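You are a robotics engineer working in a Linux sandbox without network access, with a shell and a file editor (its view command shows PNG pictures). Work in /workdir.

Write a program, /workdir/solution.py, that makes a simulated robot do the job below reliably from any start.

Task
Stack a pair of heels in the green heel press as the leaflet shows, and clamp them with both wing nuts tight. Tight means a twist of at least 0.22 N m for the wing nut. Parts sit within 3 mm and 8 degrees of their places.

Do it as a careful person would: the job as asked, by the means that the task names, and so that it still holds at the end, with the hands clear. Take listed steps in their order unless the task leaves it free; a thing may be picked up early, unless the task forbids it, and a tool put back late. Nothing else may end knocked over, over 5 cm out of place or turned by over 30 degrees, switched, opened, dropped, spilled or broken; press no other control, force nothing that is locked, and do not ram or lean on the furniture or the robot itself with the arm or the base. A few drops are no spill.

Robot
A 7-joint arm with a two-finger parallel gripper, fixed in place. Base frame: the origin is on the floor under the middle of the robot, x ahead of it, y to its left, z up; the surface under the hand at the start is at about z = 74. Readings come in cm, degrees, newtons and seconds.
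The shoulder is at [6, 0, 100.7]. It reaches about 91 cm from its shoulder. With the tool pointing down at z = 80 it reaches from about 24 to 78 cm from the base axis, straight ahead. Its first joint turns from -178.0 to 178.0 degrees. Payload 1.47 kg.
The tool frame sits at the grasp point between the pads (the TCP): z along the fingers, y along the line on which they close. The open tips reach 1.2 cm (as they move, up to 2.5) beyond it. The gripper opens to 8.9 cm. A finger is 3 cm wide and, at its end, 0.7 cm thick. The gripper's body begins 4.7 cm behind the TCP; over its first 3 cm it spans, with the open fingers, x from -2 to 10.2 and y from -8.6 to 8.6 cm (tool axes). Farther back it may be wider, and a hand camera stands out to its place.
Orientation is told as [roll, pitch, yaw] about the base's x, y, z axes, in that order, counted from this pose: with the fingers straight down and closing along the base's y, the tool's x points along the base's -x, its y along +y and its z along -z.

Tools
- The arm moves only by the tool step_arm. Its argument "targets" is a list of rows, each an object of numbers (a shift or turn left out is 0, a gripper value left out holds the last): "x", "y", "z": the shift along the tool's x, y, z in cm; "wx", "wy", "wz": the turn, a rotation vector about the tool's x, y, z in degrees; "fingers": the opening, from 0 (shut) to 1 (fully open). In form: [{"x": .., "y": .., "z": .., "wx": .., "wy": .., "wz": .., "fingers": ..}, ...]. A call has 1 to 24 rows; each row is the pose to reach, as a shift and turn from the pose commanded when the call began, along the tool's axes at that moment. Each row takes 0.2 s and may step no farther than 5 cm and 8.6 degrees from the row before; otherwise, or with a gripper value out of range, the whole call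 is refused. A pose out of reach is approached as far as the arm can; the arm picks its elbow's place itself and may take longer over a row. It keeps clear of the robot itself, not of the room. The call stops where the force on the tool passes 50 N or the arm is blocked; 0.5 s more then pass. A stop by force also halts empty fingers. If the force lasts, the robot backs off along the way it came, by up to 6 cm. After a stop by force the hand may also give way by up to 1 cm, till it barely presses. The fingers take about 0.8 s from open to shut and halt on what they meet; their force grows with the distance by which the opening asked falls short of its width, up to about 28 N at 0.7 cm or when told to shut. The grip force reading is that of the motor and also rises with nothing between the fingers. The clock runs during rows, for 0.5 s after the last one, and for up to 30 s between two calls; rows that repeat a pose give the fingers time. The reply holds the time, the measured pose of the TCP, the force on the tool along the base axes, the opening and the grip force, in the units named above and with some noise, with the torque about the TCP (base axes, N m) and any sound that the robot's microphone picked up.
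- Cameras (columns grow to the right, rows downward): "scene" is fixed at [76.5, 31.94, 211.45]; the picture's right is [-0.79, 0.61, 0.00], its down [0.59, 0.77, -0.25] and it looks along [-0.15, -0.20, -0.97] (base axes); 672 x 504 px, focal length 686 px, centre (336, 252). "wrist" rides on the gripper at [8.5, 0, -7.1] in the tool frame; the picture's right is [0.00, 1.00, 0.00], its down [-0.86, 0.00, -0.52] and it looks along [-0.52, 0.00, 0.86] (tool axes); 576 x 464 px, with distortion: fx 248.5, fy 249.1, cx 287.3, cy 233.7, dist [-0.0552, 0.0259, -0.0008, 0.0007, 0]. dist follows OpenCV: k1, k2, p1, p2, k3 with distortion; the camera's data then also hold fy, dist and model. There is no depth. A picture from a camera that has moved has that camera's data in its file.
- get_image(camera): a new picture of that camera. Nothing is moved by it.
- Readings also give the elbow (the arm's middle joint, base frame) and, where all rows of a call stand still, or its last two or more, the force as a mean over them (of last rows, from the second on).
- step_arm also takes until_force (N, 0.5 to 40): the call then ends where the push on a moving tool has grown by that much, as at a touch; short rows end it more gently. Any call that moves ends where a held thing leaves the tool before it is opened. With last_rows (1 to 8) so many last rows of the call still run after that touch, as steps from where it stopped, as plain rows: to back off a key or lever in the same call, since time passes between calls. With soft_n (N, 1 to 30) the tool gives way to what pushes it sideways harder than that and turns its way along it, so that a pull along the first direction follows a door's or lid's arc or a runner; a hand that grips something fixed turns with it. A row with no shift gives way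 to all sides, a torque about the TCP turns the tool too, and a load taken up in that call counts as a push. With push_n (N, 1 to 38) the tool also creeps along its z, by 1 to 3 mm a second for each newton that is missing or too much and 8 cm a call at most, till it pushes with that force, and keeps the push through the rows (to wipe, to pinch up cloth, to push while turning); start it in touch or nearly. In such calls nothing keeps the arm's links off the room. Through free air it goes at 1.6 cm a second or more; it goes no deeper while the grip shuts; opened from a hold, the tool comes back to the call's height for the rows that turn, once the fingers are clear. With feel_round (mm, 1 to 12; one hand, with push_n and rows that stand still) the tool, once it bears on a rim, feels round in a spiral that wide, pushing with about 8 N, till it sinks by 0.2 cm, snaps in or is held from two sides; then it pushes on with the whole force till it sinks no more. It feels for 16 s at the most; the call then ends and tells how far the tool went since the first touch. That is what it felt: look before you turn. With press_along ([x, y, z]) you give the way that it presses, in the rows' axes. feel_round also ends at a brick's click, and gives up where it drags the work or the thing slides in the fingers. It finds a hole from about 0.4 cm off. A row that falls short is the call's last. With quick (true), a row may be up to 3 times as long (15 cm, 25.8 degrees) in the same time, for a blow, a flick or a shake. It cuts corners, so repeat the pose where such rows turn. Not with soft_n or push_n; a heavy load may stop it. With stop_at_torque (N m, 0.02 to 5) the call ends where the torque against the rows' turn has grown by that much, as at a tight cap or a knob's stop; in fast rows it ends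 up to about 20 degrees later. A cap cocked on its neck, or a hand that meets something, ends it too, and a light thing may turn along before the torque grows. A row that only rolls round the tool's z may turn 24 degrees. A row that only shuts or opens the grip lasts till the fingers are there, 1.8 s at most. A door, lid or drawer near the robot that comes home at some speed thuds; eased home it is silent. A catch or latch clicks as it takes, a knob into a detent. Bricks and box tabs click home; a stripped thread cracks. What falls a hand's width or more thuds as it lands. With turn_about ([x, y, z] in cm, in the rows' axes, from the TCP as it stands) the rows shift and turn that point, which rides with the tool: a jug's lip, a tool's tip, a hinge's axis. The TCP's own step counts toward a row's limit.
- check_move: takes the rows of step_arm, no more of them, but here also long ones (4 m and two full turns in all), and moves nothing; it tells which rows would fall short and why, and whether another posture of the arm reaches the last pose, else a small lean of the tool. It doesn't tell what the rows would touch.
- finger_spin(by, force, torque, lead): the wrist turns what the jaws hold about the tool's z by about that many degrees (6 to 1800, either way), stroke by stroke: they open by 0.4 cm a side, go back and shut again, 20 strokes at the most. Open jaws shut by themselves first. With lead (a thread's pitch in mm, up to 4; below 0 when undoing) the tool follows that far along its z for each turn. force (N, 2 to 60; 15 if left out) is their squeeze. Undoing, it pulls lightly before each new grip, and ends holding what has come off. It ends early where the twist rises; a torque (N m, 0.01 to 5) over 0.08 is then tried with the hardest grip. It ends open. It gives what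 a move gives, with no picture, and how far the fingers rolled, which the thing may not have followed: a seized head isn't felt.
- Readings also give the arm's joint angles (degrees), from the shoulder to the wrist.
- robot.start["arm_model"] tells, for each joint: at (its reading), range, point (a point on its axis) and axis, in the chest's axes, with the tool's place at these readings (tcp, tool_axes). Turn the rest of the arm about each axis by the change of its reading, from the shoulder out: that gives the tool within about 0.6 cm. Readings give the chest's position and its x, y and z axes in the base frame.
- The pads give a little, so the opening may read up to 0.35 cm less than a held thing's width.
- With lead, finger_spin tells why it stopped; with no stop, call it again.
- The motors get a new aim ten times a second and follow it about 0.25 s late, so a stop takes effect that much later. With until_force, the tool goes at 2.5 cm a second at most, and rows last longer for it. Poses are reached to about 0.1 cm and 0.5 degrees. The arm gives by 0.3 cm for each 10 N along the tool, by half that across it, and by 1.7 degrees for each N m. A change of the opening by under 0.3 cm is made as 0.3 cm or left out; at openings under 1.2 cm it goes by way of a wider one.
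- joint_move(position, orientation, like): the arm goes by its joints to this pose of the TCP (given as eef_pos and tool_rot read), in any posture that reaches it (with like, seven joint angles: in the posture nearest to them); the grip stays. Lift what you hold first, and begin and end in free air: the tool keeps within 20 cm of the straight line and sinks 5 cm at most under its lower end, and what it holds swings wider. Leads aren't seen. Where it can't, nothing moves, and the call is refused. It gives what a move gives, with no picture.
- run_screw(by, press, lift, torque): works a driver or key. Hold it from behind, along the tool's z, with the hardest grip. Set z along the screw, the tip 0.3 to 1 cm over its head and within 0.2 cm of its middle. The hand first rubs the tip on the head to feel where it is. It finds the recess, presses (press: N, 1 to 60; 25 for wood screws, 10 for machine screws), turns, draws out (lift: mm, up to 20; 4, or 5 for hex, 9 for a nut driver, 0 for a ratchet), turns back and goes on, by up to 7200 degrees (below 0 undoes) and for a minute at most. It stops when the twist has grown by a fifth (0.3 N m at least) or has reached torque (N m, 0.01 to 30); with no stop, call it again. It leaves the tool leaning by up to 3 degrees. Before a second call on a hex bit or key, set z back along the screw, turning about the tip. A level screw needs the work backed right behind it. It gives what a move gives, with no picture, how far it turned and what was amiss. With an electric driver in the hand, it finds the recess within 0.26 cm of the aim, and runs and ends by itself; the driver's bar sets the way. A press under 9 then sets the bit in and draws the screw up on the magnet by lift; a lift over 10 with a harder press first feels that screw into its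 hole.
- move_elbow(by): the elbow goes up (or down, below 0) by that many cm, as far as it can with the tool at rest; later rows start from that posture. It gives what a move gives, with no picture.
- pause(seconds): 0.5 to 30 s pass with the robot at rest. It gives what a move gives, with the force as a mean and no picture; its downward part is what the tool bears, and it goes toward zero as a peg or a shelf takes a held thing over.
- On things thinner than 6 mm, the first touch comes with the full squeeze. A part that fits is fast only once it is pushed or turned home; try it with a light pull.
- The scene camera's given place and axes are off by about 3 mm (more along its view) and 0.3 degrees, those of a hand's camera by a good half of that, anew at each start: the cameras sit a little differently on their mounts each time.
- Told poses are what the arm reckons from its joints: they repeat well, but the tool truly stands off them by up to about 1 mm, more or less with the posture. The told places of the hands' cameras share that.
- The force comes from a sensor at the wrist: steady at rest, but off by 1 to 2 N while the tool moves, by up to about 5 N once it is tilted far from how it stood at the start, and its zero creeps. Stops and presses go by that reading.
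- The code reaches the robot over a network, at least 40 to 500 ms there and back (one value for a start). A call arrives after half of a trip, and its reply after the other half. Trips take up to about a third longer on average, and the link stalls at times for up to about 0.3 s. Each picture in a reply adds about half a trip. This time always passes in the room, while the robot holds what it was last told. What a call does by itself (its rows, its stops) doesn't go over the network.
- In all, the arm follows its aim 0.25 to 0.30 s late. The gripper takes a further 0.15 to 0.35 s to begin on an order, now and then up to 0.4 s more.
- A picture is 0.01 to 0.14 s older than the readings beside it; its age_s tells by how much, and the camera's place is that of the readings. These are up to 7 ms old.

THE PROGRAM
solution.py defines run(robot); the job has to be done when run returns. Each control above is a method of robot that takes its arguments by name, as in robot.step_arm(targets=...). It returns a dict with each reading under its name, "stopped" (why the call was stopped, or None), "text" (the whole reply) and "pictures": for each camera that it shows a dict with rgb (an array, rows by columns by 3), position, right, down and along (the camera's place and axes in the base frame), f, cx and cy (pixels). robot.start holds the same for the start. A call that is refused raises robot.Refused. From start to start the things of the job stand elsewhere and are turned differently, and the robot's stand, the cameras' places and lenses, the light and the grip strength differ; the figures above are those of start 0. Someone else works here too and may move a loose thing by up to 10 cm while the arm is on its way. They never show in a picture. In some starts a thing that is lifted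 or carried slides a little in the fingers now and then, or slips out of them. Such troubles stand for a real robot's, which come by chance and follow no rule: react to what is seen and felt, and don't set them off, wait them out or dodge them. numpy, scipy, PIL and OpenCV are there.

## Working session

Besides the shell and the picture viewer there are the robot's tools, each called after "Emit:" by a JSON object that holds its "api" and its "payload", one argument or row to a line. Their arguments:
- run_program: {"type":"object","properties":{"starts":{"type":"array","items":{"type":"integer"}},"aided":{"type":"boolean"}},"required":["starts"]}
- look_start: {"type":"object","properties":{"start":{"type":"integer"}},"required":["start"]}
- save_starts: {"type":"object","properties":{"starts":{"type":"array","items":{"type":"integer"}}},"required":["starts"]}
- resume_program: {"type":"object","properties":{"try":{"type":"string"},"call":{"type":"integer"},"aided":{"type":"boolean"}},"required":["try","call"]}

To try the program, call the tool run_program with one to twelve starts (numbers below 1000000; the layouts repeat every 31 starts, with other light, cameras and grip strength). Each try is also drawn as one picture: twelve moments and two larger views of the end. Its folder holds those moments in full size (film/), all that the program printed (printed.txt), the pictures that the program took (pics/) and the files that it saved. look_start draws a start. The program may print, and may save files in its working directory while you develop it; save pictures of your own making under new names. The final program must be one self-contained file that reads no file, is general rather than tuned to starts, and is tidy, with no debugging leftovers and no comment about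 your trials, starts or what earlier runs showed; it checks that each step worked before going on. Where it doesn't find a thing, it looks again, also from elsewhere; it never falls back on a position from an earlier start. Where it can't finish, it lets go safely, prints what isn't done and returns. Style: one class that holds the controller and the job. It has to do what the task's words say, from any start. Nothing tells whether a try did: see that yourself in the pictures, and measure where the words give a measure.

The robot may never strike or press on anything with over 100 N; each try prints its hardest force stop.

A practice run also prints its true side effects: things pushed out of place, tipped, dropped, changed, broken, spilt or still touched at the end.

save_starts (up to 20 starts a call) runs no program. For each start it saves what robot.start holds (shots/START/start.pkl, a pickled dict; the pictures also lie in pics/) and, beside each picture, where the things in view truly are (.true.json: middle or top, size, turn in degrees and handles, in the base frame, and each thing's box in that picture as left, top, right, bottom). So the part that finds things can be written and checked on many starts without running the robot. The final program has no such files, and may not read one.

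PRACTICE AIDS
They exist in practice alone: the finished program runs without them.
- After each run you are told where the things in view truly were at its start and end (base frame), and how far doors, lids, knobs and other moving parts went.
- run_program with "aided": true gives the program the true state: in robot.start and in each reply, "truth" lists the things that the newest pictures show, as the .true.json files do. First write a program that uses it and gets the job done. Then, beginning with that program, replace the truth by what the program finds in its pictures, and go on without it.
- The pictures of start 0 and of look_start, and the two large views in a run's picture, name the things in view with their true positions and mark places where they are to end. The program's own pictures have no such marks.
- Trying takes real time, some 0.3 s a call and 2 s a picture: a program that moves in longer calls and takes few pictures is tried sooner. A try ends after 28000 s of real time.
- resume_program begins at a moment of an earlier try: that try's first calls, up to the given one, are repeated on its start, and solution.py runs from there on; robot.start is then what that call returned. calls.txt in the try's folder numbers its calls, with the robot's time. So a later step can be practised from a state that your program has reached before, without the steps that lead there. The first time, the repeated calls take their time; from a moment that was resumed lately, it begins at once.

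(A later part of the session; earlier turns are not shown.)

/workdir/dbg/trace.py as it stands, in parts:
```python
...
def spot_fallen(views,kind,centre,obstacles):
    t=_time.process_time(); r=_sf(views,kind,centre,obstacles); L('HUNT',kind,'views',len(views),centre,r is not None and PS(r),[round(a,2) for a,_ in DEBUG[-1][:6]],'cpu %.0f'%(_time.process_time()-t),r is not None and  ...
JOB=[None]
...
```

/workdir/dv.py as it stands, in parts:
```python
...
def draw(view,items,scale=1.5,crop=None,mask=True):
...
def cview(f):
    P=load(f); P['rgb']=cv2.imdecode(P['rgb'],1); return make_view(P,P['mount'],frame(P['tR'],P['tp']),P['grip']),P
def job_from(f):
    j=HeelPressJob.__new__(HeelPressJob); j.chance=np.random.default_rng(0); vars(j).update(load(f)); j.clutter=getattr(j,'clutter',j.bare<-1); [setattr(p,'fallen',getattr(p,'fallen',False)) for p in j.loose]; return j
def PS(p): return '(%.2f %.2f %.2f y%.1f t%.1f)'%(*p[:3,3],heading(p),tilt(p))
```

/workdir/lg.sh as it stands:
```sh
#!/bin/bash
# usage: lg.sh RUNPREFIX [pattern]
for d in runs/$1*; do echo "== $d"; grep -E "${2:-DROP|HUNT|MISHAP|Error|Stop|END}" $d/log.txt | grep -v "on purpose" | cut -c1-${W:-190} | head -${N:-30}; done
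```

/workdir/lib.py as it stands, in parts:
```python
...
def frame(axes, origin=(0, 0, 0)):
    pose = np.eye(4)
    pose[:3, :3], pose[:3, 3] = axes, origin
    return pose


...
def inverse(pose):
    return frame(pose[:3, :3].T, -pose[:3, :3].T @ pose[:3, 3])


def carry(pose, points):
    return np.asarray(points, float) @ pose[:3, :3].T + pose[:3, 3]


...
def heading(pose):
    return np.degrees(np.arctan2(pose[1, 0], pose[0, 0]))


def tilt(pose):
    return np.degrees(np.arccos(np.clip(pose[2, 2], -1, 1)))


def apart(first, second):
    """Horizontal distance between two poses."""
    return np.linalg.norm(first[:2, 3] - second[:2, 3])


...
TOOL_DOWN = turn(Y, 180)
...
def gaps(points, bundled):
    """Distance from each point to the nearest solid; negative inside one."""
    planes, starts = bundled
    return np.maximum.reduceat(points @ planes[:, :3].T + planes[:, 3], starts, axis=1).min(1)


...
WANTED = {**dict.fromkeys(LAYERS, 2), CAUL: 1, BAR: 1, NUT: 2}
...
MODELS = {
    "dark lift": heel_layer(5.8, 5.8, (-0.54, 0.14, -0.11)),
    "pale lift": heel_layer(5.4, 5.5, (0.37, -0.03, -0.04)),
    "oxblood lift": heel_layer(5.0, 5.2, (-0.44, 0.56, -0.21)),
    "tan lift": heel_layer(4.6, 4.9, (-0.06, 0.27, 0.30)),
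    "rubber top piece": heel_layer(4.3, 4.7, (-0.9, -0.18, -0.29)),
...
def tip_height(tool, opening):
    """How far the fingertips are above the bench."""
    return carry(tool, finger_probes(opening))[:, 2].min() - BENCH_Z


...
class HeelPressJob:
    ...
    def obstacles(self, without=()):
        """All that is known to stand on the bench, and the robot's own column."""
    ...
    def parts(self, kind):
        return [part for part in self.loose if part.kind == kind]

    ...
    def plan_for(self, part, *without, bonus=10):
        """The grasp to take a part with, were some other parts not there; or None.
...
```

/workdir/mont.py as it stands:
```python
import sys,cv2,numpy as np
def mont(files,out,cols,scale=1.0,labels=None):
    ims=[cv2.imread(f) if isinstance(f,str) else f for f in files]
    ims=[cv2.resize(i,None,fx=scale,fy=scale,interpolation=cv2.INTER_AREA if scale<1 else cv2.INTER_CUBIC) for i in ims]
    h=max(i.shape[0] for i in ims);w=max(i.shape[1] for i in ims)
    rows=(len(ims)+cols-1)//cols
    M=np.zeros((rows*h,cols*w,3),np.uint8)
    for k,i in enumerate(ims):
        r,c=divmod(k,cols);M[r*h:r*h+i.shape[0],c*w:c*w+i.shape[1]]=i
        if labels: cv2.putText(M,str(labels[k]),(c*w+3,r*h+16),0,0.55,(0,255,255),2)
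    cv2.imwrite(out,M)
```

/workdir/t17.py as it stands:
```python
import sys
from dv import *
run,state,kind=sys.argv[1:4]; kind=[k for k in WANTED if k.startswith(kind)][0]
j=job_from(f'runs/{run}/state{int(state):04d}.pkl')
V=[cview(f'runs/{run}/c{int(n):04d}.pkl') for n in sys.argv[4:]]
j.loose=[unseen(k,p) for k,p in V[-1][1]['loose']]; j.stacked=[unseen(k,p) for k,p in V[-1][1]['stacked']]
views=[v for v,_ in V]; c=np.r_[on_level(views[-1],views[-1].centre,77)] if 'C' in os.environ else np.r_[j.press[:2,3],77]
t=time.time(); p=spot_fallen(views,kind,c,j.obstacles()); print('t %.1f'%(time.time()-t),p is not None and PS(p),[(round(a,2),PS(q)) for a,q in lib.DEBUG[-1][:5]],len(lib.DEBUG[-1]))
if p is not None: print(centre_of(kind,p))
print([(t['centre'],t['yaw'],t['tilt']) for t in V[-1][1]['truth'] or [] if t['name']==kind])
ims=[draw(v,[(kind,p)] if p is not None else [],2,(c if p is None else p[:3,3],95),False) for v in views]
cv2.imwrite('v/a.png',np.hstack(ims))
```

Emit:
{"api": "run_program", "payload": {
  "starts": [100,101,102,103,104,105],
  "aided": true
}}

```text
start 100: the program ran to its end; ended at 664 s after 311 calls; force stops 0; side effects: none; picture: runs/032_start100/film.png
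truly, at the start (base frame, cm): dark lift middle [67.5, 35.8, 74.4], turned -44.0 degrees; dark lift middle [31.5, 23.6, 74.4], turned 162.0 degrees; pale lift middle [41.3, 25.4, 74.4], turned 118.0 degrees; pale lift middle [82.4, 6.7, 74.4], turned 169.0 degrees; oxblood lift middle [52.4, 24.0, 74.4], turned -105.0 degrees; oxblood lift middle [73.6, 1.7, 74.4], turned -69.0 degrees; tan lift middle [70.7, 23.8, 74.4], turned -146.0 degrees; tan lift middle [33.6, 8.5, 74.4], turned 85.0 degrees; rubber top piece middle [84.6, -5.8, 74.4], turned 97.0 degrees; rubber top piece middle [72.9, 10.1, 74.4], turned 12.0 degrees; wooden caul middle [43.3, -0.4, 75.4], turned -178.0 degrees; pressure bar middle [55.7, -5.6, 75.6], turned 178.0 degrees; wing nut middle [62.9, 14.6, 74.8], turned 172.0 degrees; wing nut middle [30.0, -8.7, 74.8], turned -118.0 degrees; bar rest middle [55.8, -2.3, 74.6], turned 178.0 degrees; leaflet middle [57.0, -19.6, 87.3], turned 180.0 degrees
truly, at the end (base frame, cm): dark lift middle [61.0, 8.0, 76.0], turned 179.0 degrees; dark lift middle [53.0, 8.0, 76.0], turned 180.0 degrees; pale lift middle [53.0, 8.2, 76.8], turned 180.0 degrees; pale lift middle [61.0, 8.1, 76.8], turned 3.0 degrees; oxblood lift middle [66.4, 14.1, 75.7], turned 47.0 degrees; oxblood lift middle [53.0, 8.3, 77.6], turned 180.0 degrees; tan lift middle [70.7, 23.8, 74.4], turned -146.0 degrees; tan lift middle [33.6, 8.5, 74.4], turned 85.0 degrees; rubber top piece middle [84.6, -5.8, 74.4], turned 97.0 degrees; rubber top piece middle [72.9, 10.1, 74.4], turned 12.0 degrees; wooden caul middle [43.3, -0.4, 75.4], turned -178.0 degrees; pressure bar middle [55.7, -5.6, 75.6], turned 178.0 degrees; wing nut middle [62.8, 15.7, 74.8], turned 179.0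 degrees; wing nut middle [30.0, -8.7, 74.8], turned -118.0 degrees; bar rest middle [55.8, -2.3, 74.6], turned 178.0 degrees; leaflet middle [57.0, -19.6, 87.3], turned 180.0 degrees
Trying again: dropped on purpose.
Trying again: the oxblood lift slipped out of the fingers.
Trying again: dropped on purpose.
Trying again: dropped on purpose.
Trying again: the fingers missed the oxblood lift.
Trying again: the fingers missed the oxblood lift.
Trying again: the fingers missed the oxblood lift.
Trying again: the oxblood lift cannot be got at.
 2186, in recover
    if s.tries>6: raise Stop('too many mishaps')
                  ^^^^^^^^^^^^^^^^^^^^^^^^^^^^^^
<run_path>.Stop: too many mishaps

start 101: the program ran to its end; ended at 1263 s after 667 calls; force stops 0; side effects: none; picture: runs/032_start101/film.png
truly, at the start (base frame, cm): dark lift middle [49.1, 0.5, 74.4], turned -102.0 degrees; dark lift middle [26.0, -18.4, 74.4], turned -58.0 degrees; pale lift middle [33.0, 14.4, 74.4], turned 146.0 degrees; pale lift middle [57.2, -2.1, 74.4], turned -172.0 degrees; oxblood lift middle [33.9, -7.2, 74.4], turned 91.0 degrees; oxblood lift middle [32.6, 4.7, 74.4], turned 172.0 degrees; tan lift middle [67.6, 8.0, 74.4], turned -56.0 degrees; tan lift middle [44.4, 14.2, 74.4], turned -77.0 degrees; rubber top piece middle [75.3, -11.5, 74.4], turned -98.0 degrees; rubber top piece middle [55.4, 9.3, 74.4], turned -117.0 degrees; wooden caul middle [36.4, 5.0, 75.3], turned 120.0 degrees; pressure bar middle [54.6, -25.6, 75.6], turned -179.0 degrees; wing nut middle [76.4, -2.2, 74.8], turned -20.0 degrees; wing nut middle [34.8, -15.8, 74.8], turned 42.0 degrees; leaflet middle [52.3, -39.2, 87.3], turned -178.0 degrees; bar rest middle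 [54.5, -22.3, 74.6], turned -179.0 degrees
truly, at the end (base frame, cm): dark lift middle [56.0, -12.0, 76.0], turned -1.0 degrees; dark lift middle [48.0, -12.0, 76.0], turned 180.0 degrees; pale lift middle [56.0, -11.9, 76.8], turned -1.0 degrees; pale lift middle [48.0, -11.9, 76.8], turned 180.0 degrees; oxblood lift middle [56.0, -11.7, 77.6], turned 179.0 degrees; oxblood lift middle [48.0, -11.7, 77.6], turned 179.0 degrees; tan lift middle [56.0, -11.6, 78.4], turned 179.0 degrees; tan lift middle [48.0, -11.5, 78.4], turned 179.0 degrees; rubber top piece middle [56.0, -11.5, 79.2], turned -1.0 degrees; rubber top piece middle [48.0, -11.5, 79.2], turned -178.0 degrees; wooden caul middle [52.0, -11.6, 80.2], turned 180.0 degrees; pressure bar middle [52.0, -11.5, 81.2], turned 180.0 degrees; wing nut middle [62.5, -11.5, 83.4], turned -104.0 degrees; wing nut middle [41.5, -11.5, 83.4], turned -122.0 degrees; bar rest middle [54.5, -22.3, 74.6], turned -179.0 degrees; leaflet middle [52.3, -39.2, 87.3], turned -178.0 degrees
Trying again: the wooden caul slipped out of the fingers.
Trying again: the dark lift slipped out of the fingers.
Trying again: dropped on purpose.
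Trying again: dropped on purpose.
Trying again: dropped on purpose.
Trying again: dropped on purpose.
Trying again: dropped on purpose.
Trying again: dropped on purpose.
Trying again: dropped on purpose.
Trying again: dropped on purpose.

start 102: the program ran to its end; ended at 175 s after 80 calls; force stops 0; side effects: none; picture: runs/032_start102/film.png
truly, at the start (base frame, cm): dark lift middle [69.3, 3.5, 74.4], turned -120.0 degrees; dark lift middle [29.3, -2.2, 74.4], turned 169.0 degrees; pale lift middle [37.3, 19.0, 74.4], turned 39.0 degrees; pale lift middle [67.9, 15.9, 74.4], turned -147.0 degrees; oxblood lift middle [33.8, -14.3, 74.4], turned -22.0 degrees; oxblood lift middle [84.6, -5.0, 74.4], turned -9.0 degrees; tan lift middle [41.4, 9.6, 74.4], turned -174.0 degrees; tan lift middle [31.6, 7.6, 74.4], turned -10.0 degrees; rubber top piece middle [72.7, -9.3, 74.4], turned 40.0 degrees; rubber top piece middle [53.9, 19.5, 74.4], turned -68.0 degrees; wooden caul middle [52.0, -11.2, 75.8], turned 180.0 degrees; pressure bar middle [52.0, -17.3, 75.6], turned 180.0 degrees; wing nut middle [76.0, -15.1, 74.8], turned -1.0 degrees; wing nut middle [25.8, -21.8, 74.8], turned -80.0 degrees
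truly, at the end (base frame, cm): dark lift middle [44.0, 4.4, 75.5], turned 0.0 degrees; dark lift middle [48.1, -2.0, 76.0], turned 180.0 degrees; pale lift middle [37.3, 19.0, 74.4], turned 39.0 degrees; pale lift middle [67.9, 15.9, 74.4], turned -147.0 degrees; oxblood lift middle [33.8, -14.3, 74.4], turned -22.0 degrees; oxblood lift middle [84.6, -5.0, 74.4], turned -9.0 degrees; tan lift middle [41.4, 9.7, 74.4], turned -174.0 degrees; tan lift middle [31.6, 7.6, 74.4], turned -10.0 degrees; rubber top piece middle [72.7, -9.3, 74.4], turned 40.0 degrees; rubber top piece middle [53.9, 19.5, 74.4], turned -68.0 degrees; wooden caul middle [52.0, -11.2, 75.8], turned 180.0 degrees; pressure bar middle [52.0, -17.3, 75.6], turned 180.0 degrees; wing nut middle [76.0, -15.1, 74.8], turned -1.0 degrees; wing nut middle [25.8, -21.8, 74.8], turned -80.0 degrees; bar rest middle [52.0, -14.0, 74.6], turned 180.0 degrees; leaflet middle [52.0, -29.6, 87.3], turned 180.0 degrees
Trying again: dropped on purpose.
Trying again: the dark lift cannot be got at.
Trying again: the dark lift cannot be got at.
Trying again: the dark lift cannot be got at.
Trying again: the dark lift cannot be got at.
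Trying again: the dark lift cannot be got at.
Trying again: the dark lift cannot be got at.
 2186, in recover
    if s.tries>6: raise Stop('too many mishaps')
                  ^^^^^^^^^^^^^^^^^^^^^^^^^^^^^^
<run_path>.Stop: too many mishaps

start 103: the program ran to its end; ended at 1025 s after 449 calls; force stops 0; side effects: none; picture: runs/032_start103/film.png
truly, at the start (base frame, cm): dark lift middle [76.3, 6.8, 74.4], turned 175.0 degrees; dark lift middle [25.3, -19.7, 74.4], turned 98.0 degrees; pale lift middle [34.2, -15.2, 74.4], turned 126.0 degrees; pale lift middle [68.7, -5.9, 74.4], turned -109.0 degrees; oxblood lift middle [57.1, 1.2, 74.4], turned 160.0 degrees; oxblood lift middle [44.8, 0.7, 74.4], turned -88.0 degrees; tan lift middle [78.8, -7.0, 74.4], turned 6.0 degrees; tan lift middle [33.0, 5.7, 74.4], turned -66.0 degrees; rubber top piece middle [66.7, -16.8, 74.4], turned 161.0 degrees; rubber top piece middle [60.5, 10.2, 74.4], turned -94.0 degrees; wooden caul middle [29.5, -11.6, 75.2], turned 69.0 degrees; pressure bar middle [52.0, -22.3, 75.6], turned 180.0 degrees; wing nut middle [79.8, -24.7, 74.8], turned 86.0 degrees; wing nut middle [36.7, 13.4, 74.8], turned -67.0 degrees
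truly, at the end (base frame, cm): dark lift middle [48.0, -7.0, 76.0], turned -1.0 degrees; dark lift middle [56.0, -7.0, 76.0], turned 180.0 degrees; pale lift middle [56.0, -6.8, 76.8], turned -179.0 degrees; pale lift middle [48.0, -6.9, 76.8], turned 0.0 degrees; oxblood lift middle [56.0, -6.7, 77.6], turned 180.0 degrees; oxblood lift middle [48.0, -6.7, 77.6], turned 0.0 degrees; tan lift middle [48.0, -6.6, 78.4], turned -180.0 degrees; tan lift middle [56.1, -6.6, 78.4], turned -180.0 degrees; rubber top piece middle [56.0, -6.5, 79.2], turned -178.0 degrees; rubber top piece middle [48.0, -6.4, 79.2], turned -177.0 degrees; wooden caul middle [54.7, 0.6, 74.6], turned 2.0 degrees; pressure bar middle [52.0, -22.3, 75.6], turned 180.0 degrees; wing nut middle [79.8, -24.7, 74.8], turned 86.0 degrees; wing nut middle [36.7, 13.4, 74.8], turned -67.0 degrees
Trying again: dropped on purpose.
Trying again: dropped on purpose.
Trying again: dropped on purpose.
Trying again: dropped on purpose.
Trying again: dropped on purpose.
Trying again: the wooden caul cannot be got at.
Trying again: the wooden caul cannot be got at.
Trying again: the wooden caul cannot be got at.
Trying again: the wooden caul cannot be got at.
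Trying again: the wooden caul cannot be got at.
Trying again: the wooden caul cannot be got at.
 2186, in recover
    if s.tries>6: raise Stop('too many mishaps')
                  ^^^^^^^^^^^^^^^^^^^^^^^^^^^^^^
<run_path>.Stop: too many mishaps

start 104: the program ran to its end; ended at 1416 s after 675 calls; force stops 0; side effects: none; picture: runs/032_start104/film.png
truly, at the start (base frame, cm): dark lift middle [70.1, -2.2, 74.4], turned -172.0 degrees; dark lift middle [30.2, 4.9, 74.4], turned 60.0 degrees; pale lift middle [32.8, 25.1, 74.4], turned 173.0 degrees; pale lift middle [79.1, -1.1, 74.4], turned -53.0 degrees; oxblood lift middle [51.4, 27.0, 74.4], turned -150.0 degrees; oxblood lift middle [77.7, 18.7, 74.4], turned 32.0 degrees; tan lift middle [49.7, 12.7, 74.4], turned -152.0 degrees; tan lift middle [38.1, 14.0, 74.4], turned -107.0 degrees; rubber top piece middle [70.4, 7.0, 74.4], turned -96.0 degrees; rubber top piece middle [69.3, 18.5, 74.4], turned -18.0 degrees; wooden caul middle [51.3, 25.8, 75.4], turned -168.0 degrees; pressure bar middle [52.4, -11.9, 75.6], turned 180.0 degrees; wing nut middle [63.7, 11.2, 74.8], turned 34.0 degrees; wing nut middle [32.6, -3.7, 74.8], turned -80.0 degrees; bar rest middle [52.4, -8.6, 74.6], turned 180.0 degrees; leaflet middle [52.0, -24.6, 87.3], turned 180.0 degrees
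truly, at the end (base frame, cm): dark lift middle [48.0, 3.0, 76.0], turned -180.0 degrees; dark lift middle [56.0, 3.0, 76.0], turned -179.0 degrees; pale lift middle [56.0, 3.1, 76.8], turned -179.0 degrees; pale lift middle [48.0, 3.2, 76.8], turned -180.0 degrees; oxblood lift middle [56.0, 3.3, 77.6], turned 1.0 degrees; oxblood lift middle [48.0, 3.3, 77.6], turned -180.0 degrees; tan lift middle [56.0, 3.4, 78.4], turned 179.0 degrees; tan lift middle [48.0, 3.5, 78.4], turned 0.0 degrees; rubber top piece middle [48.0, 3.5, 79.2], turned -180.0 degrees; rubber top piece middle [56.0, 3.5, 79.2], turned 178.0 degrees; wooden caul middle [52.0, 3.5, 80.2], turned 180.0 degrees; pressure bar middle [51.9, 3.5, 81.2], turned 0.0 degrees; wing nut middle [62.5, 3.5, 83.4], turned 85.0 degrees; wing nut middle [41.5, 3.5, 83.4], turned 87.0 degrees; bar rest middle [52.4, -10.4, 74.6], turned -180.0 degrees; leaflet middle [52.0, -25.3, 87.3], turned 180.0 degrees
Trying again: dropped on purpose.
Trying again: the fingers missed the tan lift.
Trying again: dropped on purpose.
Trying again: dropped on purpose.
Trying again: dropped on purpose.
Trying again: dropped on purpose.
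Trying again: dropped on purpose.
Trying again: the fingers met something beside the pressure bar.
Trying again: dropped on purpose.

start 105: the program ran to its end; ended at 808 s after 415 calls; force stops 0; side effects: none; picture: runs/032_start105/film.png
truly, at the start (base frame, cm): dark lift middle [47.1, -10.5, 74.4], turned 103.0 degrees; dark lift middle [74.1, -34.3, 74.4], turned -103.0 degrees; pale lift middle [52.3, -31.1, 74.4], turned 68.0 degrees; pale lift middle [44.0, 8.4, 74.4], turned -108.0 degrees; oxblood lift middle [60.6, -35.3, 74.4], turned -10.0 degrees; oxblood lift middle [37.5, -16.6, 74.4], turned -39.0 degrees; tan lift middle [63.0, 13.3, 74.4], turned -96.0 degrees; tan lift middle [43.6, -38.8, 74.4], turned 12.0 degrees; rubber top piece middle [70.0, -4.3, 74.4], turned -99.0 degrees; rubber top piece middle [46.1, -20.9, 74.4], turned -83.0 degrees; wooden caul middle [52.6, -0.4, 74.6], turned -6.0 degrees; pressure bar middle [76.6, -17.1, 75.6], turned -87.0 degrees; wing nut middle [77.4, 9.2, 74.8], turned -134.0 degrees; wing nut middle [71.4, -43.2, 74.8], turned 164.0 degrees
truly, at the end (base frame, cm): dark lift middle [62.0, -22.0, 76.0], turned -90.0 degrees; dark lift middle [62.0, -14.0, 76.0], turned -90.0 degrees; pale lift middle [61.9, -22.0, 76.8], turned -89.0 degrees; pale lift middle [61.9, -14.0, 76.8], turned 90.0 degrees; oxblood lift middle [61.8, -22.0, 77.6], turned -90.0 degrees; oxblood lift middle [61.7, -14.0, 77.6], turned -91.0 degrees; tan lift middle [68.3, -13.1, 75.3], turned 118.0 degrees; tan lift middle [61.6, -22.0, 78.4], turned -90.0 degrees; rubber top piece middle [50.0, -10.1, 74.4], turned -105.0 degrees; rubber top piece middle [46.1, -20.9, 74.4], turned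 -83.0 degrees; wooden caul middle [52.6, -0.4, 74.6], turned -6.0 degrees; pressure bar middle [65.0, 9.8, 74.4], turned -45.0 degrees; wing nut middle [77.4, 9.2, 74.8], turned -134.0 degrees; wing nut middle [71.4, -43.2, 74.8], turned 164.0 degrees; bar rest middle [73.6, -17.1, 74.6], turned -90.0 degrees; leaflet middle [89.6, -18.0, 87.3], turned -90.0 degrees
Trying again: dropped on purpose.
Trying again: dropped on purpose.
Trying again: dropped on purpose.
Trying again: the fingers missed the tan lift.
Trying again: the tan lift cannot be got at.
Trying again: dropped on purpose.
Trying again: the tan lift cannot be got at.
Trying again: the tan lift cannot be got at.
Trying again: the tan lift cannot be got at.
 2186, in recover
    if s.tries>6: raise Stop('too many mishaps')
                  ^^^^^^^^^^^^^^^^^^^^^^^^^^^^^^
<run_path>.Stop: too many mishaps
```

```bash
cd /workdir; ./lg.sh 032 "DROP|HUNT|MISHAP" | sed 's/views 4 \[[^]]*\]//' | cut -c1-170 | uniq
```

```text
== runs/032_start100
DROP pale lift [0.66 2.41 5.87] [ -6.38   1.73 -28.9 ]
MISHAP the oxblood lift slipped out of the fingers
HUNT oxblood lift  (64.73 8.00 76.77 y86.6 t28.0) [np.float64(0.81), np.float64(0.81), np.float64(0.8), np.float64(0.8), np.float64(0.48), np.float64(0.35)] cpu 4 err
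DROP oxblood lift [3.86 1.1  5.61] [ 6.21  4.39 10.83]
HUNT oxblood lift  (57.35 9.95 77.27 y-169.9 t0.9) [np.float64(0.77), np.float64(0.77), np.float64(0.77), np.float64(0.77), np.float64(0.77), np.float64(0.77)] cpu
DROP oxblood lift [0.19 0.16 1.63] [ -2.89   4.26 -11.32]
HUNT oxblood lift  (65.21 6.47 76.61 y-156.4 t20.5) [np.float64(0.83), np.float64(0.83), np.float64(0.83), np.float64(0.83), np.float64(0.83), np.float64(0.83)] cp
MISHAP the fingers missed the oxblood lift
HUNT oxblood lift  (65.06 11.78 76.65 y-154.1 t22.7) [np.float64(0.83), np.float64(0.83), np.float64(0.83), np.float64(0.83), np.float64(0.83), np.float64(0.83)] c
MISHAP the fingers missed the oxblood lift
HUNT oxblood lift  (64.64 11.28 76.74 y-150.5 t25.1) [np.float64(0.83), np.float64(0.83), np.float64(0.83), np.float64(0.83), np.float64(0.83), np.float64(0.83)] c
MISHAP the fingers missed the oxblood lift
MISHAP the oxblood lift cannot be got at
== runs/032_start101
MISHAP the wooden caul slipped out of the fingers
MISHAP the dark lift slipped out of the fingers
DROP dark lift [0.42 0.02 0.82] [ 0.75 -0.44 -4.46]
HUNT dark lift  (61.15 -14.14 75.71 y130.7 t1.1) [np.float64(0.74), np.float64(0.74), np.float64(0.74), np.float64(0.74), np.float64(0.74), np.float64(0.74)] cp
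DROP dark lift [-1.26  2.67  7.22] [8.32 0.34 1.56]
DROP pale lift [-1.3   2.28  7.22] [20.09  7.64 23.32]
HUNT pale lift  (51.12 -9.64 77.22 y-169.8 t14.6) [np.float64(0.81), np.float64(0.81), np.float64(0.81), np.float64(0.81), np.float64(0.81), np.float64(0.81)] cpu 
DROP oxblood lift [-0.31 -0.21  0.8 ] [-0.01  2.01  0.38]
HUNT oxblood lift  (53.26 -11.62 77.28 y-178.8 t22.2) [np.float64(0.67), np.float64(0.55), np.float64(0.54), np.float64(0.54), np.float64(0.54), np.float64(0.54
DROP tan lift [-0.01 -0.65  0.8 ] [-0.45 -5.42  4.36]
HUNT tan lift  (51.11 -14.36 77.17 y-172.7 t34.7) [np.float64(0.8), np.float64(0.8), np.float64(0.8), np.float64(0.8), np.float64(0.79), np.float64(0.79)] cpu 4
DROP rubber top piece [-0.01 -0.52  1.04] [-1.89  8.87 -1.52]
HUNT rubber top piece  (49.60 -14.52 77.72 y-157.0 t56.8) [np.float64(0.76), np.float64(0.31), np.float64(0.26), np.float64(0.25), np.float64(0.24), np.float64(
DROP rubber top piece [2.18 0.83 5.93] [-2.05  2.85  9.  ]
HUNT rubber top piece  (61.62 -8.83 75.77 y-178.5 t1.7) [np.float64(0.69), np.float64(0.68), np.float64(0.68), np.float64(0.35), np.float64(0.32), np.float64(0.
DROP pressure bar [2.52 3.27 5.19] [-3.46 -1.4   5.53]
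== runs/032_start102
DROP dark lift [-1.5   1.48  5.4 ] [-0.08 -0.36  8.27]
MISHAP the dark lift cannot be got at
== runs/032_start103
DROP dark lift [-0.49 -0.12  1.01] [5.36 3.02 2.2 ]
HUNT dark lift  (50.76 -10.02 75.55 y-114.1 t0.4) [np.float64(0.77), np.float64(0.76), np.float64(0.76), np.float64(0.76), np.float64(0.76), np.float64(0.76)] cpu 
DROP pale lift [ 2.44 -0.12  6.78] [-14.63  -7.93  16.69]
HUNT pale lift  (59.18 -7.02 76.30 y-143.4 t13.8) [np.float64(0.8), np.float64(0.8), np.float64(0.8), np.float64(0.8), np.float64(0.8), np.float64(0.8)] cpu 9 err 
DROP pale lift [-0.41  0.17  0.96] [-0.77 -3.13  2.2 ]
HUNT pale lift  (43.85 -8.80 76.09 y-146.0 t10.4) [np.float64(0.77), np.float64(0.77), np.float64(0.77), np.float64(0.77), np.float64(0.77), np.float64(0.77)] cpu 
DROP oxblood lift [3.85 3.52 7.  ] [-1.83  5.96 10.94]
DROP wooden caul [3.19 4.7  3.77] [ 5.06 10.08 21.68]
MISHAP the wooden caul cannot be got at
== runs/032_start104
DROP oxblood lift [-0.38 -0.1   1.55] [-3.7  -2.65  1.77]
MISHAP the fingers missed the tan lift
DROP tan lift [ 4.57 -0.62  5.8 ] [ 13.7   -1.13 -31.43]
DROP rubber top piece [ 0.14 -0.3   0.79] [-1.46  2.89 -4.74]
HUNT rubber top piece  (56.28 2.78 79.50 y173.3 t20.0) [np.float64(0.75), np.float64(0.75), np.float64(0.75), np.float64(0.75), np.float64(0.75), np.float64(0.46)]
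DROP rubber top piece [2.42 4.28 6.45] [  8.23   5.98 -27.89]
DROP wooden caul [0.59 0.02 1.95] [-2.14 -0.45 -0.94]
DROP pressure bar [ 0.23 -0.43  0.65] [8.68 4.76 4.26]
MISHAP the fingers met something beside the pressure bar
DROP wing nut [-3.93 -2.52  5.49] [  6.4   -7.25 -23.2 ]
== runs/032_start105
DROP pale lift [-0.05  0.52  1.62] [-2.88  0.65  4.29]
HUNT pale lift  (64.89 -8.88 75.70 y-129.2 t0.6) [np.float64(0.84), np.float64(0.83), np.float64(0.83), np.float64(0.83), np.float64(0.83), np.float64(0.83)] cp
DROP oxblood lift [ 0.06 -0.26  0.94] [-4.29 -1.99  1.22]
HUNT oxblood lift  (62.33 -22.72 78.71 y-2.7 t38.1) [np.float64(0.75), np.float64(0.75), np.float64(0.59), np.float64(0.57), np.float64(0.54), np.float64(0.53)]
DROP tan lift [3.51 1.13 6.53] [-7.15 -4.46  2.93]
MISHAP the fingers missed the tan lift
MISHAP the tan lift cannot be got at
DROP tan lift [0.44 0.01 1.75] [-1.79 -1.42 -0.07]
MISHAP the tan lift cannot be got at
```

```bash
cd /workdir && sed -i 's/\[round(a,2) for a,_ in DEBUG\[-1\]\[:6\]\]/"%.2f"%DEBUG[-1][0][0] if DEBUG[-1] else 0/; s/,centre,r is not None and PS/,r is not None and PS/' dbg/trace.py && grep -h HUNT runs/032*/log.txt | sed 's/.*err/err/' | cut -c1-70 | paste - - ; grep -vE "#[0-9]+ (join|pict|step)" runs/032_start100/log.txt | tail -32 | grep -E "grasp|MISHAP|hunt starts" | cut -c1-200; for s in 102 105; do grep -vE "#[0-9]+ (join|pict|step)" runs/032_start$s/log.txt | grep -A7 -E "DROP (dark|tan)" | cut -c1-200; done; grep -vE "#[0-9]+ (join|pict|step)" runs/032_start104/log.txt | grep -A12 "DROP pressure" | cut -c1-200
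```

```text
err [0.05 0.1  0.07] yaw 87/87.0 tilt 28/27 call 151	err [0.11 0.16 0.07] yaw -170/-170.0 tilt 1/0 call 197
err [0.14 0.15 0.11] yaw -156/23.0 tilt 21/160 call 244	err [0.03 0.06 0.11] yaw -154/25.0 tilt 23/159 call 267
err [0.04 0.15 0.07] yaw -151/29.0 tilt 25/156 call 289	err [ 0.1  -0.13  0.12] yaw 131/-50.0 tilt 1/180 call 91
err [ 0.1  -0.18  0.2 ] yaw -170/10.0 tilt 15/166 call 219	err [ 0.01 -0.11  0.16] yaw -179/180.0 tilt 22/25 call 289
err [ 0.09 -0.13  0.15] yaw -173/-173.0 tilt 35/34 call 339	err [ 0.08 -0.14  0.1 ] yaw -157/-157.0 tilt 57/56 call 414
err [ 0.02 -0.17  0.17] yaw -178/1.0 tilt 2/180 call 480	err [ 0.01 -0.06 -0.05] yaw -114/66.0 tilt 0/180 call 69
err [ 0.03 -0.09  0.02] yaw -143/-144.0 tilt 14/14 call 156	err [ 0.04 -0.11 -0.01] yaw -146/34.0 tilt 10/169 call 222
err [ 0.02 -0.16 -0.02] yaw 173/173.0 tilt 20/18 call 340	err [0.04 0.14 0.11] yaw -129/51.0 tilt 1/180 call 137
err [-0.03  0.09  0.09] yaw -3/-3.0 tilt 38/37 call 243	
hunt starts oxblood lift 277
  grasp oxblood lift (64.64 11.28 76.74 y-150.5 t25.1) tool y-19 lean 15 span 5.9 open 7.4 cost 58 final False err [0.04 0.15 0.07] yaw -151/29.0 tilt 25/156
MISHAP the fingers missed the oxblood lift
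hunt starts oxblood lift 299
MISHAP the oxblood lift cannot be got at
DROP dark lift [-1.5   1.48  5.4 ] [-0.08 -0.36  8.27]
MISHAP dropped on purpose
hunt starts dark lift 37
FETCH dark lift at call 49 cpu 40
  grasp dark lift (29.43 -1.69 74.00 y169.2 t0.0) tool y-11 lean 0 span 5.8 open 7.3 cost -1 final True err [ 0.01 -0.08 -0.  ] yaw 169/169.0 tilt 0/0
    grip dark lift [ 0.04 -0.51  2.27] up [-0.02 -0.   -1.  ] x [-1.   -0.01  0.02] shift 0.14 final True agree 0.85 err [-0.16 -0.06  0.03] yaw 169/169.0 tilt 1/0
    grip dark lift [-0.01 -0.53  2.28] up [-0.02 -0.   -1.  ] x [-1.   -0.    0.02] shift 0.07 final True agree 0.84 err [-0.15 -0.02  0.03] yaw -180/-180.0 tilt 0/1
  feel [-0.03, 0.01, -3.74] dz -3.86 stopped in row 3: it sank and bears again, or is held from t
DROP tan lift [3.51 1.13 6.53] [-7.15 -4.46  2.93]
MISHAP dropped on purpose
hunt starts tan lift 301
FETCH tan lift at call 301 cpu 112
  grasp tan lift (43.64 -38.84 74.00 y12.4 t0.0) tool y12 lean 0 span 4.9 open 6.4 cost -10 final True err [ 0.    0.11 -0.  ] yaw 12/12.0 tilt 0/0
    grip tan lift [-0.08  0.09  2.34] up [-0.01  0.01 -1.  ] x [ 1.   -0.01 -0.01] shift 0.17 final True agree 0.86 err [-0.06  0.16  0.01] yaw 12/12.0 tilt 1/1
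    grip tan lift [-0.17  0.09  2.3 ] up [-0.01  0.01 -1.  ] x [ 1.   -0.   -0.01] shift 0.11 final True agree 0.81 err [0.02 0.26 0.09] yaw -90/-90.0 tilt 1/0
FETCH tan lift at call 322 cpu 116
--
DROP tan lift [0.44 0.01 1.75] [-1.79 -1.42 -0.07]
MISHAP dropped on purpose
hunt starts tan lift 402
FETCH tan lift at call 411 cpu 190
MISHAP the tan lift cannot be got at
FETCH tan lift at call 413 cpu 196
MISHAP the tan lift cannot be got at
FETCH tan lift at call 415 cpu 201
DROP pressure bar [ 0.23 -0.43  0.65] [8.68 4.76 4.26]
MISHAP dropped on purpose
hunt starts pressure bar 494
FETCH pressure bar at call 494 cpu 161
  grasp pressure bar (52.30 -4.54 74.00 y-0.1 t0.0) tool y-0 lean 0 span 2.0 open 2.7 cost 15 final True err [-0.   -0.14  0.  ] yaw -0/180.0 tilt 0/180
MISHAP the fingers met something beside the pressure bar
FETCH pressure bar at call 501 cpu 167
  grasp pressure bar (52.29 -4.53 74.02 y-0.1 t0.0) tool y180 lean 6 span 2.0 open 2.7 cost 46 final True err [-0.01 -0.13  0.02] yaw -0/180.0 tilt 0/180
    grip pressure bar [-2.01 -0.09  2.69] up [-0.01  0.11 -0.99] x [-1.    0.    0.01] shift 0.20 final True agree 0.83 err [-0.03 -0.14  0.01] yaw 0/-180.0 tilt 0/180
    grip pressure bar [-2.1   0.    2.66] up [ 0.    0.11 -0.99] x [-1.  0. -0.] shift 0.17 final True agree 0.86 err [-0.08 -0.05  0.06] yaw -180/0.0 tilt 1/179
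    grip pressure bar [-2.14  0.01  2.67] up [ 0.    0.11 -0.99] x [-1.  0. -0.] shift 0.05 final True agree 0.87 err [-0.03 -0.07  0.03] yaw -180/0.0 tilt 0/180
    grip pressure bar [-2.12 -0.03  2.64] up [ 0.    0.11 -0.99] x [-1.  0. -0.] shift 0.07 final True agree 0.85 err [-0.07 -0.08  0.09] yaw -180/0.0 tilt 0/180
    grip pressure bar [-2.16 -0.03  2.66] up [ 0.    0.11 -0.99] x [-1.  0. -0.] shift 0.06 final True agree 0.85 err [-0.07 -0.1   0.04] yaw -180/0.0 tilt 0/180
```

```bash
cd /workdir && grep -A9 "grasp oxblood lift (6[45]" runs/032_start100/log.txt | grep -vE "picture|join" | tail -30 | cut -c1-215; grep -B12 "missed the tan" runs/032_start105/log.txt | grep -E "grasp|picture"|cut -c1-200; grep -B12 "missed the tan" runs/032_start104/log.txt | grep -E "grasp|picture"|cut -c1-200; python t17.py 032_start100 232 ox 235 238 241 244 | cut -c1-200; ls runs/032_start100/ | tr '\n' ' ' | tail -c 600
```

```text
--
  grasp oxblood lift (65.21 6.47 76.61 y-156.4 t20.5) tool y13 lean 21 span 5.5 open 7.0 cost 8 final True err [0.14 0.15 0.11] yaw -156/23.0 tilt 21/160
      #247 step (3, {'x': 1.08, 'y': 0.59, 'z': 3.28, 'wy': 0.05, 'wz': -0.11, 'fingers': 0.79})  t524 [66.08, 6.13, 82.39] [-11.1, -17.4, -166.6] F[0.1, 0.4, 0.0] T[-0.04, 0.01, 0.03] w7.00 
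      #248 step (1, {'fingers': 0.79})  t525 [66.08, 6.13, 82.42] [-11.1, -17.4, -166.6] F[0.1, 0.3, 0.1] T[-0.04, 0.01, 0.03] w7.00 
      #249 step (9, {'x': 0.91, 'y': 0.65, 'z': 2.98, 'wx': 0.05, 'wy': 0.07}) {'until_force': 4} t528 [66.11, 6.06, 79.24] [-11.1, -17.4, -166.6] F[0.2, 0.4, 0.2] T[-0.04, 0.02, 0.02] w7.00 
      #250 step (2, {'x': 0.04, 'y': 0.05, 'z': 0.3, 'wx': 0.05, 'wy': 0.07})  t529 [65.99, 6.02, 79.0] [-11.4, -17.0, -166.5] F[0.1, 0.4, 0.1] T[-0.04, 0.01, 0.03] w7.00 
      #251 step (1, {'fingers': 0.0})  t530 [66.05, 7.48, 79.69] [-11.6, -16.2, -164.8] F[-5.7, 14.8, 10.7] T[-0.14, -0.35, 0.57] w2.52 
      #252 step (1, {'fingers': 0.85})  t533 [65.89, 8.29, 79.75] [-11.7, -16.7, -164.3] F[0.0, 0.3, 0.0] T[-0.03, 0.0, 0.02] w7.52 
MISHAP the fingers missed the oxblood lift
      #253 step (5, {'x': -1.44, 'y': -0.97, 'z': -4.69})  t535 [66.06, 6.06, 83.96] [-11.5, -17.1, -166.5] F[0.0, 0.3, -0.1] T[-0.01, 0.01, 0.01] w7.52 
--
  grasp oxblood lift (65.06 11.78 76.65 y-154.1 t22.7) tool y-46 lean 29 span 5.2 open 6.7 cost 60 final False err [0.03 0.06 0.11] yaw -154/25.0 tilt 23/159
      #270 step (3, {'x': -1.08, 'y': -1.31, 'z': 3.04, 'wy': 0.07, 'wz': -0.08, 'fingers': 0.76})  t587 [66.27, 12.03, 82.96] [23.0, 17.6, 133.9] F[-0.1, 0.0, -0.4] T[-0.02, 0.0, -0.01] w6.68 
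      #271 step (1, {'fingers': 0.76})  t588 [66.28, 12.03, 82.98] [23.0, 17.6, 133.9] F[0.0, 0.1, -0.4] T[-0.03, 0.01, -0.01] w6.68 
      #272 step (10, {'x': -1.01, 'y': -1.25, 'z': 2.88, 'wy': 0.07, 'wz': -0.08}) {'until_force': 4} t591 [66.33, 12.06, 79.61] [23.0, 17.6, 133.9] F[-0.2, 0.2, -0.3] T[-0.04, -0.03, 0.02] w6.68 
      #273 step (2, {'x': -0.09, 'y': -0.06, 'z': 0.21, 'wy': 0.07, 'wz': -0.08})  t592 [66.34, 12.08, 79.41] [23.0, 17.6, 134.4] F[-0.1, 0.1, -0.2] T[0.0, 0.0, 0.0] w6.68 
      #274 step (1, {'fingers': 0.0})  t593 [66.39, 12.09, 79.84] [23.1, 17.9, 134.5] F[-0.3, -1.2, 1.9] T[0.14, -0.04, 0.0] w1.56 stopped in row 1: the held thing left the tool; the commanded pose is 
      #275 step (1, {'fingers': 0.81})  t595 [66.41, 12.05, 79.79] [23.3, 17.7, 134.6] F[-0.1, 0.2, -0.3] T[-0.02, -0.01, 0.0] w7.21 
MISHAP the fingers missed the oxblood lift
      #276 step (5, {'x': 1.52, 'y': 1.88, 'z': -4.37})  t596 [66.35, 12.1, 84.78] [23.1, 17.8, 134.6] F[0.0, 0.0, -0.4] T[-0.01, 0.0, 0.0] w7.21 
--
  grasp oxblood lift (64.64 11.28 76.74 y-150.5 t25.1) tool y-19 lean 15 span 5.9 open 7.4 cost 58 final False err [0.04 0.15 0.07] yaw -151/29.0 tilt 25/156
      #292 step (3, {'x': -0.25, 'y': -0.86, 'z': 3.38, 'wy': 0.27, 'wz': 0.07, 'fingers': 0.84})  t634 [66.25, 11.51, 82.64] [14.5, 4.4, 160.7] F[-0.1, 0.1, -0.3] T[-0.01, -0.01, 0.0] w7.40 
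      #293 step (1, {'fingers': 0.84})  t635 [66.25, 11.53, 82.67] [14.5, 4.5, 160.7] F[0.0, 0.2, -0.3] T[-0.03, -0.01, -0.01] w7.40 
      #294 step (10, {'x': -0.3, 'y': -0.87, 'z': 3.07, 'wx': -0.1, 'wy': -0.33}) {'until_force': 4} t638 [66.22, 11.65, 79.46] [14.5, 4.5, 160.7] F[0.0, 0.1, -0.2] T[0.0, 0.0, -0.01] w7.40 
      #295 step (2, {'y': -0.04, 'z': 0.29, 'wx': -0.1, 'wy': -0.33})  t639 [66.23, 11.64, 79.2] [14.7, 3.8, 160.2] F[-0.1, 0.3, -0.2] T[-0.04, -0.02, 0.01] w7.40 
      #296 step (1, {'fingers': 0.0})  t641 [66.19, 11.72, 79.17] [14.8, 3.9, 160.3] F[-0.2, -0.1, -0.2] T[0.01, -0.04, 0.0] w0.00 stopped in row 1: the held thing left the tool; the commanded pose is 
      #297 step (1, {'fingers': 0.89})  t642 [66.15, 11.71, 79.12] [14.8, 3.7, 160.3] F[0.0, 0.0, -0.3] T[0.0, 0.0, 0.01] w7.92 
MISHAP the fingers missed the oxblood lift
      #298 step (5, {'x': 0.32, 'y': 1.27, 'z': -4.82})  t644 [66.16, 11.73, 84.16] [14.7, 3.7, 160.3] F[-0.1, 0.0, -0.4] T[0.0, -0.02, -0.01] w7.92 
      #329 picture
      #331 picture
      #333 picture
  grasp tan lift (71.49 -8.32 74.90 y104.5 t2.9) tool y-75 lean 30 span 4.6 open 5.3 cost 76 final False err [-0.05  0.17 -0.1 ] yaw 105/-76.0 tilt 3/174
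      #192 picture
  grasp tan lift (37.92 13.94 74.00 y-107.2 t0.0) tool y73 lean 0 span 4.9 open 6.4 cost -8 final True err [-0.03 -0.11 -0.  ] yaw -107/-107.0 tilt 0/0
t 6.7 (65.21 6.47 76.61 y-156.4 t20.5) [(np.float64(0.83), '(65.21 6.47 76.61 y-156.4 t20.5)'), (np.float64(0.83), '(65.21 6.47 76.61 y-156.5 t20.5)'), (np.float64(0.83), '(65.21 6.47 76.61 y-156.5 t2
[65.44  6.15 76.91]
[([65.3, 6.0, 76.8], 23.0, 160), ([53.0, 8.3, 77.6], 180.0, 0)]
0215.pkl c0217.pkl c0225.pkl c0232.pkl c0235.pkl c0238.pkl c0241.pkl c0244.pkl c0246.pkl c0254.pkl c0258.pkl c0261.pkl c0264.pkl c0267.pkl c0269.pkl c0277.pkl c0280.pkl c0283.pkl c0286.pkl c0289.pkl c0291.pkl c0299.pkl c0302.pkl c0305.pkl c0308.pkl c0311.pkl calls.txt film film.png log.txt pics printed.txt solution.py state0019.pkl state0039.pkl state0062.pkl state0082.pkl state0101.pkl state0123.pkl state0139.pkl state0151.pkl state0168.pkl state0185.pkl state0197.pkl state0215.pkl state0232.pkl state0244.pkl state0254.pkl state0267.pkl state0277.pkl state0289.pkl state0299.pkl state0311.pkl 
```

```bash
cd /workdir && python - <<'EOF'
from dv import *
ims=[]
for run,n,kind in (('032_start100',235,'ox'),('032_start100',241,'ox'),('032_start100',246,'ox'),('032_start100',269,'ox'),('032_start100',291,'ox'),('032_start100',305,'ox'),('032_start102',40,'dark'),('032_start105',333,'tan')):
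    fs=sorted(glob.glob(f'runs/{run}/c0*.pkl')); f=min(fs,key=lambda f:abs(int(f[-8:-4])-n))
    v,P=cview(f); T=[t for t in P['truth'] if t['name'].startswith(kind) and 3<t['tilt']<177]
    c=T[0]['centre'] if T else P['press'][:3,3]; print(f,T and (T[0]['centre'],T[0]['tilt']))
    ims.append(draw(v,[it for it in P['loose'] if it[0].startswith(kind)],1.7,(c,90),False))
cv2.imwrite('v/a.png',np.vstack([np.hstack(ims[:4]),np.hstack(ims[4:])]))
EOF
```

```text
runs/032_start100/c0235.pkl ([65.3, 6.0, 76.8], 160)
runs/032_start100/c0241.pkl ([65.3, 6.0, 76.8], 160)
runs/032_start100/c0246.pkl ([65.3, 6.0, 76.8], 160)
runs/032_start100/c0269.pkl ([65.3, 11.5, 76.9], 159)
runs/032_start100/c0291.pkl ([64.9, 10.9, 77.0], 156)
runs/032_start100/c0305.pkl ([66.4, 14.1, 75.7], 158)
runs/032_start102/c0040.pkl ([44.0, 4.4, 75.5], 157)
runs/032_start105/c0333.pkl ([71.4, -8.5, 75.4], 174)
```

View /workdir/v/a.png

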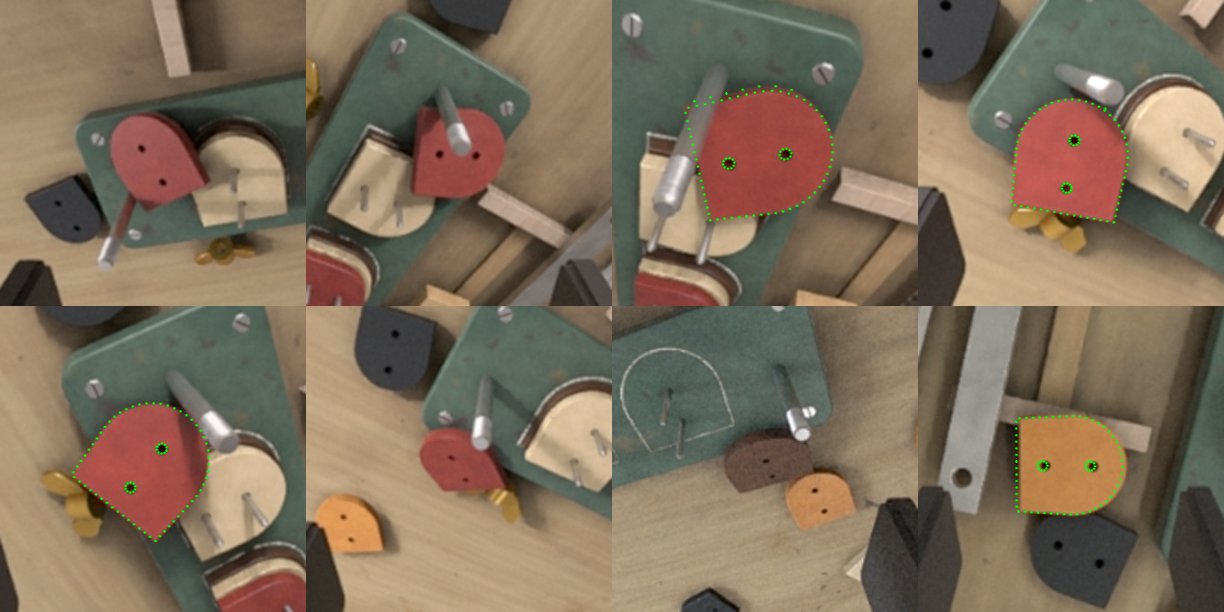

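```bash
cd /workdir && cat > t19.py <<'EOF'
import sys
from dv import *
for run,kind in [a.split(':') for a in sys.argv[1:]]:
    f=sorted(glob.glob(f'runs/{run}/state*.pkl'))[-1] if '@' not in run else 'runs/%s/state%04d.pkl'%(run.split('@')[0],int(run.split('@')[1]))
    j=job_from(f); kind=[k for k in WANTED if k.startswith(kind)][0]
    for p in j.parts(kind):
        ob=j.obstacles((p,)); t=time.time(); print(run,kind,PS(p.pose),'fallen',p.fallen,'in press',PS(inverse(j.press)@p.pose),'sunk %.2f'%gaps(carry(p.pose,MODELS[kind].skin)+(0,0,.5),ob).min(),'near',[(o.kind[:4],PS(o.pose)) for o in j.loose if o is not p and apart(o.pose,p.pose)<8])
        for fl in(False,True):
            p.fallen=fl; g=j.plan_for(p); print('    ',g and 'cost %.0f final %s span %.1f open %.1f yaw %.0f lean %.0f tips %.2f bite %.2f'%(g.cost,g.final,g.span,g.opening,heading(g.tool),180-tilt(g.tool),tip_height(g.tool,g.span),getattr(g,'bite',0)),'t %.1f'%(time.time()-t))
EOF
python t19.py 032_start102:dark 032_start105:tan 032_start103:wood 032_start100:ox; python - <<'EOF'
from dv import *
j=job_from('runs/032_start100/state0244.pkl')
tool=frame(Rotation.from_euler('xyz',[-11.4,-17,-166.5],degrees=True).as_matrix(),[65.99,6.02,79.0])@TOOL_DOWN
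print(carry(inverse(tool)@j.press,[(-10.5,0,z) for z in (2,4,6,8,8.7)]))
EOF
grep -n "grasp\|set down\|MISHAP" runs/032_start104/log.txt | tail -14 | cut -c1-150; grep -E "F\[[^]]*[0-9]{2}\.[0-9]" runs/032_start104/log.txt | cut -c1-220 | head
```

```text
032_start102 dark lift (44.01 4.82 74.00 y179.3 t0.0) fallen False in press (8.02 -6.37 -0.05 y-0.7 t0.0) sunk -1.15 near [('tan ', '(41.41 9.78 73.99 y-174.1 t0.0)')]
     None t 0.5
     None t 1.0
032_start105 tan lift (68.16 -13.08 74.00 y-57.8 t0.0) fallen False in press (-4.76 6.63 -0.12 y32.2 t0.0) sunk -1.22 near []
     None t 0.8
     None t 1.7
032_start103 wooden caul (54.86 0.53 74.08 y2.4 t0.0) fallen False in press (-2.87 -7.04 0.02 y-177.9 t0.0) sunk 0.26 near []
     None t 2.9
     None t 7.2
032_start100 oxblood lift (66.52 14.22 74.00 y-126.2 t0.0) fallen False in press (-9.45 -5.62 -0.12 y53.7 t0.0) sunk -1.22 near [('rubb', '(72.97 10.15 73.99 y12.5 t0.0)'), ('wing', '(63.02 14.54 74.80 y180.0 t90.0)')]
     None t 0.5
     None t 1.0
[[ 2.9  -1.68  2.51]
 [ 2.32 -2.05  0.63]
 [ 1.73 -2.43 -1.24]
 [ 1.15 -2.81 -3.12]
 [ 0.94 -2.94 -3.77]]
599:MISHAP dropped on purpose
606:  grasp pressure bar (52.30 -4.54 74.00 y-0.1 t0.0) tool y-0 lean 0 span 2.0 open 2.7 cost 15 final True err [-0.   -0.14  0.  ] yaw -0/180.0 tilt
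610:MISHAP the fingers met something beside the pressure bar
616:  grasp pressure bar (52.29 -4.53 74.02 y-0.1 t0.0) tool y180 lean 6 span 2.0 open 2.7 cost 46 final True err [-0.01 -0.13  0.02] yaw -0/180.0 til
670:  grasp wing nut (33.69 -3.54 74.90 y-80.6 t90.0) tool y-171 lean 0 span 4.4 open 5.9 cost 25 final True err [-0.04 -0.03  0.1 ] yaw -81/-80.0 til
686:  set down (50.00 20.00 74.00 y-105.0 t0.0)
697:  grasp wing nut (49.92 19.99 74.05 y74.0 t0.0) tool y74 lean 0 span 1.6 open 3.1 cost -10 final True err [ 0.02 -0.11 -0.  ] yaw 74/-106.0 tilt 0
728:  grasp wing nut (63.08 12.00 74.93 y33.5 t90.0) tool y-56 lean 10 span 4.4 open 5.1 cost 35 final True err [ 0.02 -0.16  0.13] yaw 34/34.0 tilt 9
740:  set down (50.00 20.00 74.00 y30.0 t0.0)
751:  grasp wing nut (50.06 20.07 74.02 y-150.1 t0.0) tool y30 lean 0 span 1.6 open 3.1 cost 12 final True err [-0.04 -0.13 -0.03] yaw -150/30.0 tilt 
766:MISHAP dropped on purpose
773:  grasp wing nut (62.30 -13.90 74.75 y112.7 t90.0) tool y75 lean 0 span 3.3 open 4.0 cost 86 final False err [-0.14 -0.25 -0.05] yaw 113/-65.0 til
787:  set down (67.50 -7.50 74.00 y15.0 t0.0)
799:  grasp wing nut (67.84 -8.22 74.02 y17.4 t0.0) tool y17 lean 0 span 1.6 open 3.1 cost -10 final True err [-0.06 -0.12 -0.03] yaw 17/-163.0 tilt 0
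      #196 step (12, {'z': 1.21}) {'until_force': 4} t427 [38.11, 13.87, 76.08] [0.0, 0.0, -106.9] F[-2.0, -2.6, 10.0] T[0.09, -0.04, 0.01] w6.14 stopped in row 10: the force on the tool changed by as much as was ask
```

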